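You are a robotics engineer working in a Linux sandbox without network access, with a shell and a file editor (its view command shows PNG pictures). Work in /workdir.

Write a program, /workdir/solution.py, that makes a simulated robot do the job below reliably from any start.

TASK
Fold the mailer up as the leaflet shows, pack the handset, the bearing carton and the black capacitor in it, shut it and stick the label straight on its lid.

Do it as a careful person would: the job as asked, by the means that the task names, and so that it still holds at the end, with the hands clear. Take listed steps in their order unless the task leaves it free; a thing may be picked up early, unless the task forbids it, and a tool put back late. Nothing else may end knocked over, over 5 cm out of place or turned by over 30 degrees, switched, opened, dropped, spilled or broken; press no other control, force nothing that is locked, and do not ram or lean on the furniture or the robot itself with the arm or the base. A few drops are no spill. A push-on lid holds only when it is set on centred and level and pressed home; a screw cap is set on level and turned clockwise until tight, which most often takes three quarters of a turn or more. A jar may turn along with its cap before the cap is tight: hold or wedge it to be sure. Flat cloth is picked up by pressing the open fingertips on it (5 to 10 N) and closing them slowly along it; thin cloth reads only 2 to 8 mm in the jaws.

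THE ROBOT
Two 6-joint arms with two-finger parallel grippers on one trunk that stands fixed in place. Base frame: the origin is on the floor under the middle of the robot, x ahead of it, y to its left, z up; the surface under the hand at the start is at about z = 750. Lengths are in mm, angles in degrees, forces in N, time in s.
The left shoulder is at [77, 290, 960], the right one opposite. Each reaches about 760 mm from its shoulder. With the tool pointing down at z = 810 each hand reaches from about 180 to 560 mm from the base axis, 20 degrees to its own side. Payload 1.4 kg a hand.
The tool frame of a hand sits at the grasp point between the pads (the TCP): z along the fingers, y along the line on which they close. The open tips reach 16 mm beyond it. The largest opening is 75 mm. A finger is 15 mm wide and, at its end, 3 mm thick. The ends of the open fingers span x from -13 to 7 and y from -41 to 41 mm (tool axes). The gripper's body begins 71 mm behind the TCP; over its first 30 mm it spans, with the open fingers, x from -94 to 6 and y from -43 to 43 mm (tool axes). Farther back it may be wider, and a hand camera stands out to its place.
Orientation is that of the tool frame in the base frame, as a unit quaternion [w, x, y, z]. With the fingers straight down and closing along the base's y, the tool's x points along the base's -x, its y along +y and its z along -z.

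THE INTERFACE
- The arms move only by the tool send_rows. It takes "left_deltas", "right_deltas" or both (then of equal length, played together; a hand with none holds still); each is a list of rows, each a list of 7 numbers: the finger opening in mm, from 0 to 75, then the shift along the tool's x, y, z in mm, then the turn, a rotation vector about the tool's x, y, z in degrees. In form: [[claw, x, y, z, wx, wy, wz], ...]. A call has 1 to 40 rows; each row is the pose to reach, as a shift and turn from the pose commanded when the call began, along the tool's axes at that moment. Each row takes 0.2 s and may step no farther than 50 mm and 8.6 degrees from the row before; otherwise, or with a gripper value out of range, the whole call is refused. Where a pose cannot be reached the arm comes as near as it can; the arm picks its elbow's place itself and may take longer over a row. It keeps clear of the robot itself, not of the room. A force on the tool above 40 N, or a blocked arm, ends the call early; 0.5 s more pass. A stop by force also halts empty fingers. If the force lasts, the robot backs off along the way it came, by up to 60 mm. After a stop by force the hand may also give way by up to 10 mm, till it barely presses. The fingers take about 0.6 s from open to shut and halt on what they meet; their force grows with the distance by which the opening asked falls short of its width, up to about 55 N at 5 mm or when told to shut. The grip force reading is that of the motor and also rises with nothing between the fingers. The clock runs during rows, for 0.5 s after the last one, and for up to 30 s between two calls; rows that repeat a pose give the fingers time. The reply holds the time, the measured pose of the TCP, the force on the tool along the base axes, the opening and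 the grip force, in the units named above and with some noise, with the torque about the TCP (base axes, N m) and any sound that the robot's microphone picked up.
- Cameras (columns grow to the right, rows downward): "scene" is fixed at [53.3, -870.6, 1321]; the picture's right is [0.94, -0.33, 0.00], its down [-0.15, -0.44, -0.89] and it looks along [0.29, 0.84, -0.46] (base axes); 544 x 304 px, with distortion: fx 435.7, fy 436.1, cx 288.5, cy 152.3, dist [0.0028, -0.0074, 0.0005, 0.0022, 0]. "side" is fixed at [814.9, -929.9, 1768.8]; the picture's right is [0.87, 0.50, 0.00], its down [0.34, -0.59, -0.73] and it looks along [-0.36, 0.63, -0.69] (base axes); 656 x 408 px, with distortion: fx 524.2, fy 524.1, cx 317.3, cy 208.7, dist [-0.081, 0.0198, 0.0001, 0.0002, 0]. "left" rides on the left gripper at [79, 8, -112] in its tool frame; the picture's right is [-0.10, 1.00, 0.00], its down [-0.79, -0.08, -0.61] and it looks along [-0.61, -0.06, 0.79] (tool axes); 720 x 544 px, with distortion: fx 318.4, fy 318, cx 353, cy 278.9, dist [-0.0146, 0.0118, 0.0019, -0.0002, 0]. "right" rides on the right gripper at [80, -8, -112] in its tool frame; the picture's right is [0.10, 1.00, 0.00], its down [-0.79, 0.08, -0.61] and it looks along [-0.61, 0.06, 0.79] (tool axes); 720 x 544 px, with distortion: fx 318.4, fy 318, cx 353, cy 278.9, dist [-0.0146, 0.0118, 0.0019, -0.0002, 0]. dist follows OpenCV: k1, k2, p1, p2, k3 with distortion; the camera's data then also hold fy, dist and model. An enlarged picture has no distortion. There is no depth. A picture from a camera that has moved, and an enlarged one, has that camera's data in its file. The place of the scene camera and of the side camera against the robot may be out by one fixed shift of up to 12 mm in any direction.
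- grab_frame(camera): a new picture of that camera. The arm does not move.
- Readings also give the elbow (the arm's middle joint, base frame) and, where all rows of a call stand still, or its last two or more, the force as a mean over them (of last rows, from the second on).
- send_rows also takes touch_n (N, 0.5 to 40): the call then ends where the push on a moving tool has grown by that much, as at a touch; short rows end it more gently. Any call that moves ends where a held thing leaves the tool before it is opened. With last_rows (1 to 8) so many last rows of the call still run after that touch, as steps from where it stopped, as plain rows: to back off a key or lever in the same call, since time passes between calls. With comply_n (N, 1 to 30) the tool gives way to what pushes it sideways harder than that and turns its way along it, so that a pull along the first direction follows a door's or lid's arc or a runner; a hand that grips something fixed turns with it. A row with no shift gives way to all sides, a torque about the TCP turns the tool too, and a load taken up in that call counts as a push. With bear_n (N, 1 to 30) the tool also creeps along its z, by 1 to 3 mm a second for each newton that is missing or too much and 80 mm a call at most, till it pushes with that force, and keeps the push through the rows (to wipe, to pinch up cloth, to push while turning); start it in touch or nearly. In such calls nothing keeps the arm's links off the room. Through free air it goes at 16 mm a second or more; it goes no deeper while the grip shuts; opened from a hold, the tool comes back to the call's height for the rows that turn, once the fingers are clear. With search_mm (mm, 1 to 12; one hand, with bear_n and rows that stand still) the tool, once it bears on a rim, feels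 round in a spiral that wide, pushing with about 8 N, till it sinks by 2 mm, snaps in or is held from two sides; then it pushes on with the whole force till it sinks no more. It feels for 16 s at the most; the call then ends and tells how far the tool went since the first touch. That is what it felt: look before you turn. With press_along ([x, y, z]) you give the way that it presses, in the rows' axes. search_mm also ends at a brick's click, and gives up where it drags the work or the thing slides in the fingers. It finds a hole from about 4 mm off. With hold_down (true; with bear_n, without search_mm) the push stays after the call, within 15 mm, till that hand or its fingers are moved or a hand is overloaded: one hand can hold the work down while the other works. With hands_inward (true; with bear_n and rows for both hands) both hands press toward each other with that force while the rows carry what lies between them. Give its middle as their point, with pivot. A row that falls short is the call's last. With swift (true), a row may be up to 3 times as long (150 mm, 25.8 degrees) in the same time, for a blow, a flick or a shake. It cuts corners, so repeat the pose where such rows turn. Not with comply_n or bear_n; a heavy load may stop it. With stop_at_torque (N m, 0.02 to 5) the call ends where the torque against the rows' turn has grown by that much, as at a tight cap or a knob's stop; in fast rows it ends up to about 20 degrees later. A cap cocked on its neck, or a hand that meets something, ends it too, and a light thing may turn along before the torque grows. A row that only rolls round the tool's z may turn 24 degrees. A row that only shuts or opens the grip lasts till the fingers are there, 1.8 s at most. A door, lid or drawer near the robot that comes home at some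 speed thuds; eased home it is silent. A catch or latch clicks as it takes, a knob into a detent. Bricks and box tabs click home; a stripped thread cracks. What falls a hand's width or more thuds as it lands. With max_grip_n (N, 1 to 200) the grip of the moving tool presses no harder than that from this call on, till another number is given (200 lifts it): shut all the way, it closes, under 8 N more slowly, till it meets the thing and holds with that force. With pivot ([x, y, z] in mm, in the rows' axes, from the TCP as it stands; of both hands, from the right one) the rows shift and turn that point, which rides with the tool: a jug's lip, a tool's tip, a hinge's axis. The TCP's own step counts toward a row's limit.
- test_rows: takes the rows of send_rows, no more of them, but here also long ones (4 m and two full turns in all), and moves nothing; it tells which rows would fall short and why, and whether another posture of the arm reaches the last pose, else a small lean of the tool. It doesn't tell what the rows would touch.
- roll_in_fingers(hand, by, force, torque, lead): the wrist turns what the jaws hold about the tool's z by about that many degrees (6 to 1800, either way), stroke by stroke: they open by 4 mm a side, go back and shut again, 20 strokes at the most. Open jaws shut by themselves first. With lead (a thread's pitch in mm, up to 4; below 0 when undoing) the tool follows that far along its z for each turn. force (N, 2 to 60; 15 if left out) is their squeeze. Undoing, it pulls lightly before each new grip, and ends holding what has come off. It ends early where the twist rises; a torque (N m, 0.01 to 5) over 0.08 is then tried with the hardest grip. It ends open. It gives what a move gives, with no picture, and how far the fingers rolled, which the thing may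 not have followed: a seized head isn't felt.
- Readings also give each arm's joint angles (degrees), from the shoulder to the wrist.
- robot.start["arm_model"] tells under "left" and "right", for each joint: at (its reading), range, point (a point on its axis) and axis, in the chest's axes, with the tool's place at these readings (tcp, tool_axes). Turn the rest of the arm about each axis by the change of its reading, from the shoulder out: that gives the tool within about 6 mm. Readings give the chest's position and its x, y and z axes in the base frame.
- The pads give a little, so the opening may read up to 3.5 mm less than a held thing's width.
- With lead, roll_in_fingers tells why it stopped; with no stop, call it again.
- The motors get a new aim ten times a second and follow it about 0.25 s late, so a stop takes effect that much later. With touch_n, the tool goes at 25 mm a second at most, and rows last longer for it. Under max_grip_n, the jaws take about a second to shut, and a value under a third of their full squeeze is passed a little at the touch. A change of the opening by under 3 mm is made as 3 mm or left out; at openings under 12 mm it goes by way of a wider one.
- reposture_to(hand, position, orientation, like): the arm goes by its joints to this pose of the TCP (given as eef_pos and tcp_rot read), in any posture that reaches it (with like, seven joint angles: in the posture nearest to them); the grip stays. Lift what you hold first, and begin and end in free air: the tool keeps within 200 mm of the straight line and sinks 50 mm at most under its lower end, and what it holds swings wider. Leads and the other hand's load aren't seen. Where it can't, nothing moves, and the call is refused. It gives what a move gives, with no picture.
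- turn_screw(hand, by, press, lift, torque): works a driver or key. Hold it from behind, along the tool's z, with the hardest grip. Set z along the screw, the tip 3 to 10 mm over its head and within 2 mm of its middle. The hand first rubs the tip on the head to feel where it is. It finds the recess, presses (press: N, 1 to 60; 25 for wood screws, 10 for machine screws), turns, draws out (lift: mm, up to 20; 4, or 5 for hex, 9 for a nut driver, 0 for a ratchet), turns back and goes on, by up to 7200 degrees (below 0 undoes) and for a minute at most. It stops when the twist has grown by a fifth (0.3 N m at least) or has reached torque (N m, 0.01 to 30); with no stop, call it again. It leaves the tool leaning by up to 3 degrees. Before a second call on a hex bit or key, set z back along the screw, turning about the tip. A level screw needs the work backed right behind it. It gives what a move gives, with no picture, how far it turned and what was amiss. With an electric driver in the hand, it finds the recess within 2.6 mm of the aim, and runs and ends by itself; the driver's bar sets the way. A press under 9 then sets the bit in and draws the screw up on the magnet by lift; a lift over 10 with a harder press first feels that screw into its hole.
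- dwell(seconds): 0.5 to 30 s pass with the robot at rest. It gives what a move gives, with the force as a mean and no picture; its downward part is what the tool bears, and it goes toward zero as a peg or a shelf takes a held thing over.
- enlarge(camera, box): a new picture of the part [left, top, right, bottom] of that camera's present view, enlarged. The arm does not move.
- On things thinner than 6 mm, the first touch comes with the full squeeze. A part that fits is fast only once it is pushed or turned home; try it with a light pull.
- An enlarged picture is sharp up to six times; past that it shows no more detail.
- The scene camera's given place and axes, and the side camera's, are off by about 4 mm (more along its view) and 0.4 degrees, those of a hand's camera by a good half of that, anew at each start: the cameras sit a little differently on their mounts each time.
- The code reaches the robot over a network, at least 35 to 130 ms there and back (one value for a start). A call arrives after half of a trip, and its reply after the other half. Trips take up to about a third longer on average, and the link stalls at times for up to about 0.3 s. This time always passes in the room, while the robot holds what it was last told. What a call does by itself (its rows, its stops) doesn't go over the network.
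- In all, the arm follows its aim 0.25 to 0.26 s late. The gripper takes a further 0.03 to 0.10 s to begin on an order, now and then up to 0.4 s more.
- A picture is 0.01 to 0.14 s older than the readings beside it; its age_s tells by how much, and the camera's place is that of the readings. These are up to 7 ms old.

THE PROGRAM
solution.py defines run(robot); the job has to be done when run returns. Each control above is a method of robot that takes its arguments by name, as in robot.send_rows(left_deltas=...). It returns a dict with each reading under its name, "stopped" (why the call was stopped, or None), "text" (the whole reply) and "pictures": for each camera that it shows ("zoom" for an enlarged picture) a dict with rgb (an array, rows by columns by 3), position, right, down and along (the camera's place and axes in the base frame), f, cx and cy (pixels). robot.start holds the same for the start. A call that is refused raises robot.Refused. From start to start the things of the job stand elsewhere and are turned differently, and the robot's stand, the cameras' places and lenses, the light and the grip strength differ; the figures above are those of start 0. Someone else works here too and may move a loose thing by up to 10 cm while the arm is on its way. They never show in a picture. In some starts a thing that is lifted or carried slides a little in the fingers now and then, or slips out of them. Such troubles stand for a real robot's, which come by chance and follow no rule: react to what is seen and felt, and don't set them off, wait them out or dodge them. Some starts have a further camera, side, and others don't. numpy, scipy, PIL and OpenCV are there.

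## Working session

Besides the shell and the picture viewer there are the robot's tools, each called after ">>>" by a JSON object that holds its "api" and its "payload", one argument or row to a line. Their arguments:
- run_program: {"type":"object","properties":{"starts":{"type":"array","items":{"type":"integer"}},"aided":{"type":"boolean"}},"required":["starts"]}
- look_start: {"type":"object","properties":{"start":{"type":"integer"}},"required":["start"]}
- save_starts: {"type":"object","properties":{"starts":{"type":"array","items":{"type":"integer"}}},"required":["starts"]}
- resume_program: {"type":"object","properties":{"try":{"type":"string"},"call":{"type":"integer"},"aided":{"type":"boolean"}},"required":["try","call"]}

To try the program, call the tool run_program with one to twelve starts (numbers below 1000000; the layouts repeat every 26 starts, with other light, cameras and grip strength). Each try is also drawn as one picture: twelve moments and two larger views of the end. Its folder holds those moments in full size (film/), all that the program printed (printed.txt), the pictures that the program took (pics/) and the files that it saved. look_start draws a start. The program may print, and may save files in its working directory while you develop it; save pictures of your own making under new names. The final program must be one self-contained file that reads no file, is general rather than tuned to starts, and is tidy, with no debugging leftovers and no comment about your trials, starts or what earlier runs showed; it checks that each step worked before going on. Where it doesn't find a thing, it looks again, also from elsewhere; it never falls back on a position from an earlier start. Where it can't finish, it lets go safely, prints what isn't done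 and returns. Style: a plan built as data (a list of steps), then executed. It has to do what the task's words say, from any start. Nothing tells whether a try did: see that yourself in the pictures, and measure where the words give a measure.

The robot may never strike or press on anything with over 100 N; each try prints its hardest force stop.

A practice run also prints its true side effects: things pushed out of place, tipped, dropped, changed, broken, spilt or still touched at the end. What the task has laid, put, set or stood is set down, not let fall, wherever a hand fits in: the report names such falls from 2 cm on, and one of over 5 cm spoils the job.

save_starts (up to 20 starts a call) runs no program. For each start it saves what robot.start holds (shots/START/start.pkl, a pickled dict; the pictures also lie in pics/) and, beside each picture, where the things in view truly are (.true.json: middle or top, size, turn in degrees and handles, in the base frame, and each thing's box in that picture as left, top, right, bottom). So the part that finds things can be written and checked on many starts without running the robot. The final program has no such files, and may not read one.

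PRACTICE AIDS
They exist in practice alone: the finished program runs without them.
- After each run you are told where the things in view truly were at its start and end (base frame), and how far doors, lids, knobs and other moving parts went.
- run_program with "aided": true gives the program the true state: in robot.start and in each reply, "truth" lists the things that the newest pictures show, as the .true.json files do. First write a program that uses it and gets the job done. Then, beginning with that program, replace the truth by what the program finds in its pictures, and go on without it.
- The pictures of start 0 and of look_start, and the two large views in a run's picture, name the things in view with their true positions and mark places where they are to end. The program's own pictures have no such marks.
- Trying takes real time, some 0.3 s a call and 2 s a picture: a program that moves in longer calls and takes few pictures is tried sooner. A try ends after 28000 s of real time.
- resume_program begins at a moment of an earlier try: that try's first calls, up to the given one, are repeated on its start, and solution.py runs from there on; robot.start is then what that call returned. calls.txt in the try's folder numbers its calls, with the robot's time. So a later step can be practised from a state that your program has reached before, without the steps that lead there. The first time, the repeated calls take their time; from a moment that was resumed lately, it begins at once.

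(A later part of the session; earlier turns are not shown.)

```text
Trying to roll the left wall over its ears: the left hand is held up by something
Trying to roll the left wall over its ears: the tabs do not click into the floor
Not done: roll the left wall over its ears; let the box go; fold the right ears in; roll the right wall over its ears; draw the box to where it is packed; pack the bearing carton; pack the black capacitor; pack the handset; fold the tuck and the right wing in; fold the left wing in; shut the lid; peel the label off its feeder; stick the label on the lid; leave the lid shut.

start 424: the program ran to its end; ended at 1091 s after 1211 calls; force stops 0; side effects: none; picture: runs/115_start424/film.png
truly, at the start (base frame, mm): mailer middle [437.0, -40.0, 763.0], turned -90.0 degrees; handset middle [471.0, 241.0, 770.0], turned -63.0 degrees; mailer inside top [441.0, -40.0, 764.0], turned -90.0 degrees; bearing carton middle [366.0, 227.0, 770.0], turned -124.0 degrees; black capacitor middle [369.0, 316.0, 771.0], turned -37.0 degrees; label middle [477.0, -360.0, 837.0], turned -90.0 degrees; mailer right front ear middle [352.0, -148.0, 763.0], turned to -0.0 degrees (shut 90.0, open 0.0); mailer front wall middle [350.0, -40.0, 763.0], turned to 0.0 degrees (shut 90.0, open 0.0); mailer left front ear middle [352.0, 68.0, 763.0], turned to -0.0 degrees (shut 90.0, open 0.0); mailer right outer wall middle [437.0, -157.0, 763.0], turned to 0.0 degrees (shut 90.0, open 0.0); mailer right wall top middle [437.0, -190.0, 763.0], turned to -0.0 degrees (shut 90.0, open 0.0); mailer left inner wall middle [437.0, 143.0, 763.0], turned to -0.0 degrees (shut 90.0, open 0.0); mailer left wall top middle [437.0, 110.0, 763.0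], turned to -0.0 degrees (shut 90.0, open 0.0); mailer right inner wall middle [437.0, -223.0, 763.0], turned to -0.0 degrees (shut 90.0, open 0.0); mailer left outer wall middle [437.0, 77.0, 763.0], turned to 0.0 degrees (shut 90.0, open 0.0); mailer right back ear middle [522.0, -148.0, 763.0], turned to 0.0 degrees (shut 90.0, open 0.0)
truly, at the end (base frame, mm): mailer middle [430.0, 26.0, 763.0], turned -88.0 degrees; handset middle [428.0, 30.0, 772.0], turned -89.0 degrees; mailer inside top [434.0, 26.0, 764.0], turned -88.0 degrees; bearing carton middle [430.0, -18.0, 772.0], turned -172.0 degrees; black capacitor middle [427.0, 73.0, 773.0], turned -4.0 degrees; label middle [433.0, 8.0, 824.0], turned -88.0 degrees; label feeder middle [510.0, -360.0, 799.0], turned -90.0 degrees; mailer left wall top middle [427.0, 109.0, 825.0], turned to 87.5 degrees (shut 90.0, open 0.0); mailer left front ear middle [395.0, 108.0, 793.0], turned to 89.5 degrees (shut 90.0, open 0.0); mailer left outer wall middle [427.0, 112.0, 794.0], turned to 89.6 degrees (shut 90.0, open 0.0); mailer left inner wall middle [427.0, 106.0, 795.0], turned to 91.9 degrees (shut 90.0, open 0.0); mailer left lid wing middle [427.0, 103.0, 800.0], turned to 90.1 degrees (shut 90.0, open 0.0); mailer left back ear middle [458.0, 110.0, 792.0], turned to 89.5 degrees (shut 90.0, open 0.0); mailer right wall top middle [433.0, -58.0, 825.0], turned to 87.9 degrees (shut 90.0, open 0.0); mailer right front ear middle [402.0, -59.0, 793.0], turned to 89.5 degrees (shut 90.0, open 0.0); mailer right outer wall middle [433.0, -60.0, 794.0], turned to 89.6 degrees (shut 90.0, open 0.0)
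truly, parts that move: mailer right front ear turns from 90 (shut) to 0 (open) degrees: -0 at the start, -1.8 to 151.5 on the way, 89.5 at the end; mailer front wall turns from 90 (shut) to 0 (open) degrees: 0 at the start, -6.3 to 142.7 on the way, 89.4 at the end; mailer left front ear turns from 90 (shut) to 0 (open) degrees: -0 at the start, -5.7 to 154.5 on the way, 89.5 at the end; mailer right outer wall turns from 90 (shut) to 0 (open) degrees: 0 at the start, 0 to 90.4 on the way, 89.6 at the end; mailer right wall top turns from 90 (shut) to 0 (open) degrees: -0 at the start, -0 to 100.8 on the way, 87.9 at the end; mailer left inner wall turns from 90 (shut) to 0 (open) degrees: -0 at the start, -0 to 108.3 on the way, 91.9 at the end; mailer left wall top turns from 90 (shut) to 0 (open) degrees: -0 at the start, -0 to 100.2 on the way, 87.5 at the end; mailer right inner wall turns from 90 (shut) to 0 (open) degrees: -0 at the start, -0 to 102.4 on the way, 91.8 at the end
The mailer is folded, packed, shut and labelled.

start 425: the program ran to its end; ended at 1027 s after 1186 calls; force stops 0; side effects: none; picture: runs/115_start425/film.png
truly, at the start (base frame, mm): mailer middle [487.0, 10.0, 763.0], turned -90.0 degrees; handset middle [569.0, 306.0, 770.0], turned -87.0 degrees; mailer inside top [491.0, 10.0, 764.0], turned -90.0 degrees; bearing carton middle [369.0, 386.0, 770.0], turned 125.0 degrees; black capacitor middle [472.0, 387.0, 771.0], turned -39.0 degrees; label middle [527.0, -310.0, 837.0], turned -90.0 degrees; label feeder middle [560.0, -310.0, 799.0], turned -90.0 degrees; mailer right inner wall middle [487.0, -173.0, 763.0], turned to -0.0 degrees (shut 90.0, open 0.0); mailer right front ear middle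 [402.0, -98.0, 763.0], turned to -0.0 degrees (shut 90.0, open 0.0); mailer right wall top middle [487.0, -140.0, 763.0], turned to -0.0 degrees (shut 90.0, open 0.0); mailer right outer wall middle [487.0, -107.0, 763.0], turned to 0.0 degrees (shut 90.0, open 0.0)
truly, at the end (base frame, mm): mailer middle [427.0, -1.0, 763.0], turned -89.0 degrees; handset middle [428.0, 2.0, 772.0], turned -88.0 degrees; mailer inside top [431.0, -1.0, 764.0], turned -89.0 degrees; bearing carton middle [427.0, -46.0, 772.0], turned -171.0 degrees; black capacitor middle [425.0, 46.0, 773.0], turned -6.0 degrees; label middle [431.0, -13.0, 825.0], turned -89.0 degrees; label feeder middle [561.0, -310.0, 799.0], turned -90.0 degrees; mailer right wall top middle [429.0, -85.0, 825.0], turned to 87.8 degrees (shut 90.0, open 0.0); mailer left wall top middle [425.0, 83.0, 825.0], turned to 88.1 degrees (shut 90.0, open 0.0); mailer left front ear middle [393.0, 82.0, 793.0], turned to 89.5 degrees (shut 90.0, open 0.0); mailer right outer wall middle [429.0, -87.0, 794.0], turned to 89.6 degrees (shut 90.0, open 0.0); mailer left outer wall middle [425.0, 85.0, 794.0], turned to 89.6 degrees (shut 90.0, open 0.0); mailer right inner wall middle [428.0, -82.0, 795.0], turned to 91.9 degrees (shut 90.0, open 0.0); mailer left inner wall middle [425.0, 80.0, 795.0], turned to 91.3 degrees (shut 90.0, open 0.0); mailer right lid wing middle [428.0, -78.0, 800.0], turned to 90.5 degrees (shut 90.0, open 0.0); mailer left lid wing middle [425.0, 77.0, 800.0], turned to 89.9 degrees (shut 90.0, open 0.0)
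truly, parts that move: mailer right inner wall turns from 90 (shut) to 0 (open) degrees: -0 at the start, -0 to 107.7 on the way, 91.9 at the end; mailer right front ear turns from 90 (shut) to 0 (open) degrees: -0 at the start, -1 to 152.8 on the way, 89.5 at the end; mailer right wall top turns from 90 (shut) to 0 (open) degrees: -0 at the start, -0 to 100.8 on the way, 87.8 at the end; mailer right outer wall turns from 90 (shut) to 0 (open) degrees: 0 at the start, 0 to 90.4 on the way, 89.6 at the end; mailer right back ear turns from 90 (shut) to 0 (open) degrees: 0 at the start, -1.3 to 154.3 on the way, 89.5 at the end; mailer left inner wall turns from 90 (shut) to 0 (open) degrees: -0 at the start, -0 to 107.9 on the way, 91.3 at the end; mailer left wall top turns from 90 (shut) to 0 (open) degrees: -0 at the start, -0 to 102.5 on the way, 88.1 at the end; mailer left front ear turns from 90 (shut) to 0 (open) degrees: -0 at the start, -7 to 154.7 on the way, 89.5 at the end
The mailer is folded, packed, shut and labelled.

start 426: the program ran to its end; ended at 1074 s after 1218 calls; force stops 0; side effects: none; picture: runs/115_start426/film.png
truly, at the start (base frame, mm): mailer middle [465.0, -100.0, 763.0], turned -54.0 degrees; handset middle [456.0, 294.0, 770.0], turned -12.0 degrees; mailer inside top [468.0, -97.0, 764.0], turned -54.0 degrees; bearing carton middle [353.0, 157.0, 770.0], turned -61.0 degrees; black capacitor middle [438.0, 197.0, 771.0], turned -100.0 degrees; label middle [477.0, -410.0, 837.0], turned -90.0 degrees; mailer left front ear middle [332.0, -63.0, 763.0], turned to -0.0 degrees (shut 90.0, open 0.0); mailer front wall middle [395.0, -151.0, 763.0], turned to 0.0 degrees (shut 90.0, open 0.0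); mailer left outer wall middle [396.0, -5.0, 763.0], turned to 0.0 degrees (shut 90.0, open 0.0); mailer left wall top middle [376.0, 21.0, 763.0], turned to -0.0 degrees (shut 90.0, open 0.0); mailer right front ear middle [460.0, -238.0, 763.0], turned to -0.0 degrees (shut 90.0, open 0.0); mailer left inner wall middle [357.0, 48.0, 763.0], turned to -0.0 degrees (shut 90.0, open 0.0); packing board middle [519.0, -90.0, 756.0], turned -90.0 degrees; mailer right outer wall middle [534.0, -194.0, 763.0], turned to 0.0 degrees (shut 90.0, open 0.0); mailer left back ear middle [470.0, 38.0, 763.0], turned to 0.0 degrees (shut 90.0, open 0.0); mailer back wall middle [535.0, -48.0, 763.0], turned to -0.0 degrees (shut 90.0, open 0.0)
truly, at the end (base frame, mm): mailer middle [432.0, -24.0, 763.0], turned -89.0 degrees; handset middle [429.0, -19.0, 772.0], turned -89.0 degrees; mailer inside top [436.0, -23.0, 764.0], turned -89.0 degrees; bearing carton middle [433.0, -69.0, 772.0], turned 6.0 degrees; black capacitor middle [431.0, 26.0, 773.0], turned -4.0 degrees; label middle [430.0, -39.0, 824.0], turned -89.0 degrees; label feeder middle [510.0, -410.0, 799.0], turned -90.0 degrees; mailer right wall top middle [433.0, -107.0, 825.0], turned to 87.9 degrees (shut 90.0, open 0.0); mailer right front ear middle [402.0, -108.0, 793.0], turned to 89.5 degrees (shut 90.0, open 0.0); mailer right outer wall middle [433.0, -110.0, 794.0], turned to 89.6 degrees (shut 90.0, open 0.0); mailer right inner wall middle [433.0, -105.0, 795.0], turned to 91.8 degrees (shut 90.0, open 0.0); mailer left wall top middle [431.0, 60.0, 825.0], turned to 87.6 degrees (shut 90.0, open 0.0); mailer right lid wing middle [433.0, -101.0, 800.0], turned to 91.2 degrees (shut 90.0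, open 0.0); mailer left front ear middle [399.0, 60.0, 793.0], turned to 89.5 degrees (shut 90.0, open 0.0); mailer right back ear middle [464.0, -107.0, 792.0], turned to 89.5 degrees (shut 90.0, open 0.0); mailer left outer wall middle [431.0, 63.0, 794.0], turned to 89.6 degrees (shut 90.0, open 0.0)
truly, parts that move: mailer left front ear turns from 90 (shut) to 0 (open) degrees: -0 at the start, -6.4 to 151.9 on the way, 89.5 at the end; mailer front wall turns from 90 (shut) to 0 (open) degrees: 0 at the start, -5.6 to 143.7 on the way, 89.4 at the end; mailer left outer wall turns from 90 (shut) to 0 (open) degrees: 0 at the start, -0.6 to 90.4 on the way, 89.6 at the end; mailer left wall top turns from 90 (shut) to 0 (open) degrees: -0 at the start, -0 to 102.7 on the way, 87.6 at the end; mailer right front ear turns from 90 (shut) to 0 (open) degrees: -0 at the start, -6.4 to 153 on the way, 89.5 at the end; mailer left inner wall turns from 90 (shut) to 0 (open) degrees: -0 at the start, -0 to 107.3 on the way, 91.7 at the end; mailer right outer wall turns from 90 (shut) to 0 (open) degrees: 0 at the start, -0.1 to 90.4 on the way, 89.6 at the end; mailer left back ear turns from 90 (shut) to 0 (open) degrees: 0 at the start, -13 to 148.6 on the way, 89.5 at the end
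The mailer is folded, packed, shut and labelled.

start 427: the program ran to its end; ended at 1154 s after 1252 calls; force stops 0; side effects: none; picture: runs/115_start427/film.png
truly, at the start (base frame, mm): mailer middle [337.0, 60.0, 763.0], turned -90.0 degrees; handset middle [429.0, 310.0, 770.0], turned -55.0 degrees; mailer inside top [341.0, 60.0, 764.0], turned -90.0 degrees; bearing carton middle [250.0, 394.0, 770.0], turned -24.0 degrees; black capacitor middle [382.0, 426.0, 771.0], turned 103.0 degrees; label middle [377.0, -260.0, 837.0], turned -90.0 degrees; mailer right front ear middle [252.0, -48.0, 763.0], turned to -0.0 degrees (shut 90.0, open 0.0); mailer front wall middle [250.0, 60.0, 763.0], turned to 0.0 degrees (shut 90.0, open 0.0); mailer right outer wall middle [337.0, -57.0, 763.0], turned to 0.0 degrees (shut 90.0, open 0.0); mailer left inner wall middle [337.0, 243.0, 763.0], turned to -0.0 degrees (shut 90.0, open 0.0); mailer right wall top middle [337.0, -90.0, 763.0], turned to -0.0 degrees (shut 90.0, open 0.0); mailer left wall top middle [337.0, 210.0, 763.0], turned to -0.0 degrees (shut 90.0, open 0.0); mailer left front ear middle [252.0, 168.0, 763.0], turned to -0.0 degrees (shut 90.0, open 0.0); mailer right inner wall middle [337.0, -123.0, 763.0], turned to -0.0 degrees (shut 90.0, open 0.0); mailer left outer wall middle [337.0, 177.0, 763.0], turned to 0.0 degrees (shut 90.0, open 0.0); mailer right back ear middle [422.0, -48.0, 763.0], turned to 0.0 degrees (shut 90.0, open 0.0)
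truly, at the end (base frame, mm): mailer middle [436.0, 5.0, 763.0], turned -90.0 degrees; handset middle [435.0, 6.0, 772.0], turned -91.0 degrees; mailer inside top [440.0, 5.0, 764.0], turned -90.0 degrees; bearing carton middle [436.0, -42.0, 772.0], turned -84.0 degrees; black capacitor middle [433.0, 53.0, 773.0], turned -7.0 degrees; label middle [437.0, -12.0, 824.0], turned -93.0 degrees; label feeder middle [410.0, -260.0, 799.0], turned -90.0 degrees; new armature middle [469.0, -660.0, 828.0], turned -90.0 degrees; wooden armature block middle [469.0, -660.0, 762.0], turned -90.0 degrees; mailer left wall top middle [436.0, 88.0, 825.0], turned to 87.8 degrees (shut 90.0, open 0.0); mailer right wall top middle [435.0, -79.0, 825.0], turned to 87.5 degrees (shut 90.0, open 0.0); mailer left front ear middle [404.0, 88.0, 793.0], turned to 89.5 degrees (shut 90.0, open 0.0); mailer right front ear middle [404.0, -79.0, 793.0], turned to 89.5 degrees (shut 90.0, open 0.0); mailer left outer wall middle [436.0, 91.0, 794.0], turned to 89.6 degrees (shut 90.0, open 0.0); mailer right outer wall middle [435.0, -81.0, 794.0], turned to 89.6 degrees (shut 90.0, open 0.0); mailer left inner wall middle [436.0, 85.0, 795.0], turned to 91.6 degrees (shut 90.0, open 0.0)
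truly, parts that move: mailer right front ear turns from 90 (shut) to 0 (open) degrees: -0 at the start, -1 to 150 on the way, 89.5 at the end; mailer front wall turns from 90 (shut) to 0 (open) degrees: 0 at the start, -5.3 to 143.6 on the way, 89.4 at the end; mailer right outer wall turns from 90 (shut) to 0 (open) degrees: 0 at the start, -0.1 to 90.4 on the way, 89.6 at the end; mailer left inner wall turns from 90 (shut) to 0 (open) degrees: -0 at the start, -0 to 106.4 on the way, 91.6 at the end; mailer right wall top turns from 90 (shut) to 0 (open) degrees: -0 at the start, -0 to 100.9 on the way, 87.5 at the end; mailer left wall top turns from 90 (shut) to 0 (open) degrees: -0 at the start, -0 to 100.5 on the way, 87.8 at the end; mailer left front ear turns from 90 (shut) to 0 (open) degrees: -0 at the start, -6.4 to 151.1 on the way, 89.5 at the end; mailer right inner wall turns from 90 (shut) to 0 (open) degrees: -0 at the start, -0 to 107.8 on the way, 92.1 at the end
The mailer is folded, packed, shut and labelled.

start 428: the program ran to its end; ended at 373 s after 440 calls; force stops 0; side effects: none; picture: runs/115_start428/film.png
truly, at the start (base frame, mm): mailer middle [468.0, -72.0, 763.0], turned -161.0 degrees; handset middle [482.0, 153.0, 770.0], turned 61.0 degrees; mailer inside top [469.0, -76.0, 764.0], turned -161.0 degrees; bearing carton middle [261.0, 174.0, 770.0], turned 91.0 degrees; black capacitor middle [294.0, 62.0, 771.0], turned -171.0 degrees; label middle [427.0, -460.0, 837.0], turned -90.0 degrees; mailer right inner wall middle [295.0, -133.0, 763.0], turned to -0.0 degrees (shut 90.0, open 0.0); mailer right wall top middle [326.0, -122.0, 763.0], turned to -0.0 degrees (shut 90.0, open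 0.0); mailer right outer wall middle [358.0, -111.0, 763.0], turned to 0.0 degrees (shut 90.0, open 0.0); mailer right back ear middle [394.0, -188.0, 763.0], turned to 0.0 degrees (shut 90.0, open 0.0); mailer right front ear middle [338.0, -27.0, 763.0], turned to -0.0 degrees (shut 90.0, open 0.0); mailer right lid wing middle [431.0, -270.0, 763.0], turned to 0.0 degrees (shut 90.0, open 0.0); mailer front wall middle [439.0, 10.0, 763.0], turned to 0.0 degrees (shut 90.0, open 0.0); packing board middle [469.0, -140.0, 756.0], turned -90.0 degrees; mailer back wall middle [497.0, -154.0, 763.0], turned to -0.0 degrees (shut 90.0, open 0.0); mailer lid middle [526.0, -235.0, 763.0], turned to -0.0 degrees (shut 90.0, open 0.0)
truly, at the end (base frame, mm): mailer middle [347.0, 35.0, 763.0], turned -105.0 degrees; handset middle [537.0, 236.0, 770.0], turned 0.0 degrees; mailer inside top [351.0, 34.0, 764.0], turned -105.0 degrees; bearing carton middle [37.0, 197.0, 68.0], turned 96.0 degrees; black capacitor middle [388.0, 276.0, 771.0], turned 20.0 degrees; label middle [427.0, -460.0, 837.0], turned -90.0 degrees; label feeder middle [460.0, -460.0, 799.0], turned -90.0 degrees; mailer left inner wall middle [396.0, 211.0, 763.0], turned to 0.0 degrees (shut 90.0, open 0.0); mailer left wall top middle [387.0, 180.0, 763.0], turned to -0.0 degrees (shut 90.0, open 0.0); mailer left front ear middle [294.0, 162.0, 763.0], turned to 0.0 degrees (shut 90.0, open 0.0); mailer left outer wall middle [378.0, 148.0, 763.0], turned to -0.0 degrees (shut 90.0, open 0.0); mailer left back ear middle [458.0, 116.0, 763.0], turned to 0.0 degrees (shut 90.0, open 0.0); mailer right inner wall middle [298.0, -141.0, 763.0], turned to -0.0 degrees (shut 90.0, open 0.0);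 mailer front wall middle [264.0, 58.0, 763.0], turned to 0.0 degrees (shut 90.0, open 0.0); mailer right wall top middle [307.0, -110.0, 763.0], turned to 0.0 degrees (shut 90.0, open 0.0); packing board middle [469.0, -140.0, 756.0], turned -90.0 degrees
truly, parts that move: mailer right inner wall turns from 90 (shut) to 0 (open) degrees: -0 at the start, -0 to 0.2 on the way, -0 at the end; mailer right wall top turns from 90 (shut) to 0 (open) degrees: -0 at the start, -0.2 to -0 on the way, 0 at the end; mailer right outer wall turns from 90 (shut) to 0 (open) degrees: 0 at the start, 0 to 0 on the way, -0 at the end; mailer right back ear turns from 90 (shut) to 0 (open) degrees: 0 at the start, 0 to 0 on the way, 0 at the end; mailer right front ear turns from 90 (shut) to 0 (open) degrees: -0 at the start, -0 to -0 on the way, 0 at the end; mailer right lid wing turns from 90 (shut) to 0 (open) degrees: 0 at the start, 0 to 0 on the way, 0 at the end; mailer front wall turns from 90 (shut) to 0 (open) degrees: 0 at the start, 0 to 0 on the way, 0 at the end; mailer back wall turns from 90 (shut) to 0 (open) degrees: -0 at the start, -0 to -0 on the way, -0 at the end
Trying to lift the lid off the board: the bearing carton is not to be seen
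Trying to lift the lid off the board: the bearing carton is not to be seen
Trying to lift the lid off the board: the bearing carton is not to be seen
Trying to lift the lid off the board: the bearing carton is not to be seen
Trying to lift the lid off the board: the bearing carton is not to be seen
Not done: lift the lid off the board; fold the back wall up; fold the front wall up; fold the left ears in; roll the left wall over its ears; let the box go; fold the right ears in; roll the right wall over its ears; draw the box to where it is packed; pack the bearing carton; pack the black capacitor; pack the handset; fold the tuck and the right wing in; fold the left wing in; shut the lid; peel the label off its feeder; stick the label on the lid; leave the lid shut.

start 429: the program ran to its end; ended at 1062 s after 1276 calls; force stops 0; side effects: none; picture: runs/115_start429/film.png
truly, at the start (base frame, mm): mailer middle [387.0, -40.0, 763.0], turned -90.0 degrees; handset middle [440.0, 227.0, 770.0], turned -10.0 degrees; mailer inside top [391.0, -40.0, 764.0], turned -90.0 degrees; bearing carton middle [280.0, 280.0, 770.0], turned 50.0 degrees; black capacitor middle [284.0, 148.0, 771.0], turned 139.0 degrees; label middle [427.0, -360.0, 837.0], turned -90.0 degrees; mailer left front ear middle [302.0, 68.0, 763.0], turned to -0.0 degrees (shut 90.0, open 0.0); mailer left inner wall middle [387.0, 143.0, 763.0], turned to -0.0 degrees (shut 90.0, open 0.0); mailer left wall top middle [387.0, 110.0, 763.0], turned to -0.0 degrees (shut 90.0, open 0.0); mailer left outer wall middle [387.0, 77.0, 763.0], turned to 0.0 degrees (shut 90.0, open 0.0); label feeder middle [460.0, -360.0, 799.0], turned -90.0 degrees; mailer front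 wall middle [300.0, -40.0, 763.0], turned to 0.0 degrees (shut 90.0, open 0.0); mailer left back ear middle [472.0, 68.0, 763.0], turned to 0.0 degrees (shut 90.0, open 0.0); mailer right inner wall middle [387.0, -223.0, 763.0], turned to -0.0 degrees (shut 90.0, open 0.0); mailer right wall top middle [387.0, -190.0, 763.0], turned to -0.0 degrees (shut 90.0, open 0.0); mailer back wall middle [474.0, -40.0, 763.0], turned to -0.0 degrees (shut 90.0, open 0.0)
truly, at the end (base frame, mm): mailer middle [423.0, 25.0, 763.0], turned -88.0 degrees; handset middle [422.0, 29.0, 772.0], turned 92.0 degrees; mailer inside top [427.0, 25.0, 764.0], turned -88.0 degrees; bearing carton middle [421.0, -22.0, 772.0], turned 99.0 degrees; black capacitor middle [415.0, 79.0, 773.0], turned -179.0 degrees; label middle [424.0, 3.0, 824.0], turned -88.0 degrees; label feeder middle [460.0, -360.0, 799.0], turned -90.0 degrees; mailer left wall top middle [421.0, 108.0, 825.0], turned to 87.6 degrees (shut 90.0, open 0.0); mailer left front ear middle [389.0, 107.0, 793.0], turned to 89.5 degrees (shut 90.0, open 0.0); mailer left outer wall middle [421.0, 111.0, 794.0], turned to 89.6 degrees (shut 90.0, open 0.0); mailer left inner wall middle [421.0, 105.0, 795.0], turned to 91.8 degrees (shut 90.0, open 0.0); mailer left lid wing middle [421.0, 101.0, 800.0], turned to 92.9 degrees (shut 90.0, open 0.0); mailer left back ear middle [452.0, 109.0, 792.0], turned to 89.5 degrees (shut 90.0, open 0.0); mailer right wall top middle [426.0, -59.0, 825.0], turned to 87.5 degrees (shut 90.0, open 0.0); mailer right front ear middle [394.0, -60.0, 793.0], turned to 89.5 degrees (shut 90.0, open 0.0); mailer right outer wall middle [426.0, -61.0, 794.0], turned to 89.6 degrees (shut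 90.0, open 0.0)
truly, parts that move: mailer left front ear turns from 90 (shut) to 0 (open) degrees: -0 at the start, -6.4 to 154.7 on the way, 89.5 at the end; mailer left inner wall turns from 90 (shut) to 0 (open) degrees: -0 at the start, -0 to 107.8 on the way, 91.8 at the end; mailer left wall top turns from 90 (shut) to 0 (open) degrees: -0 at the start, -0 to 102.6 on the way, 87.6 at the end; mailer left outer wall turns from 90 (shut) to 0 (open) degrees: 0 at the start, -0.3 to 90.4 on the way, 89.6 at the end; mailer front wall turns from 90 (shut) to 0 (open) degrees: 0 at the start, -5.5 to 143.3 on the way, 89.4 at the end; mailer left back ear turns from 90 (shut) to 0 (open) degrees: 0 at the start, -15 to 150.5 on the way, 89.5 at the end; mailer right inner wall turns from 90 (shut) to 0 (open) degrees: -0 at the start, -0 to 105.3 on the way, 92.2 at the end; mailer right wall top turns from 90 (shut) to 0 (open) degrees: -0 at the start, -0 to 101.7 on the way, 87.5 at the end
The mailer is folded, packed, shut and labelled.
```

```bash
cd /workdir; ls runs | tail -15; ls runs/115_start423; cat runs/115_start423/printed.txt; wc -l sol/*.py
```

```text
114_start415
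114_start416
114_start417
115_start418
115_start419
115_start420
115_start421
115_start422
115_start423
115_start424
115_start425
115_start426
115_start427
115_start428
115_start429
calls.txt
film
film.png
pics
printed.txt
solution.py
Trying to roll the left wall over its ears: the tabs do not click into the floor
Trying to roll the left wall over its ears: the tabs do not click into the floor
Trying to roll the left wall over its ears: the tabs do not click into the floor
Trying to roll the left wall over its ears: the left hand is held up by something
Trying to roll the left wall over its ears: the tabs do not click into the floor
Not done: roll the left wall over its ears; let the box go; fold the right ears in; roll the right wall over its ears; draw the box to where it is packed; pack the bearing carton; pack the black capacitor; pack the handset; fold the tuck and the right wing in; fold the left wing in; shut the lid; peel the label off its feeder; stick the label on the lid; leave the lid shut.
   155 sol/10_geometry.py
   216 sol/20_arm.py
   120 sol/30_mailer.py
   356 sol/40_vision.py
   389 sol/50_cell.py
   157 sol/60_survey.py
   277 sol/70_skills.py
   604 sol/80_fold.py
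   186 sol/82_pack.py
   155 sol/84_shut.py
   134 sol/86_label.py
   121 sol/90_plan.py
  2870 total
```

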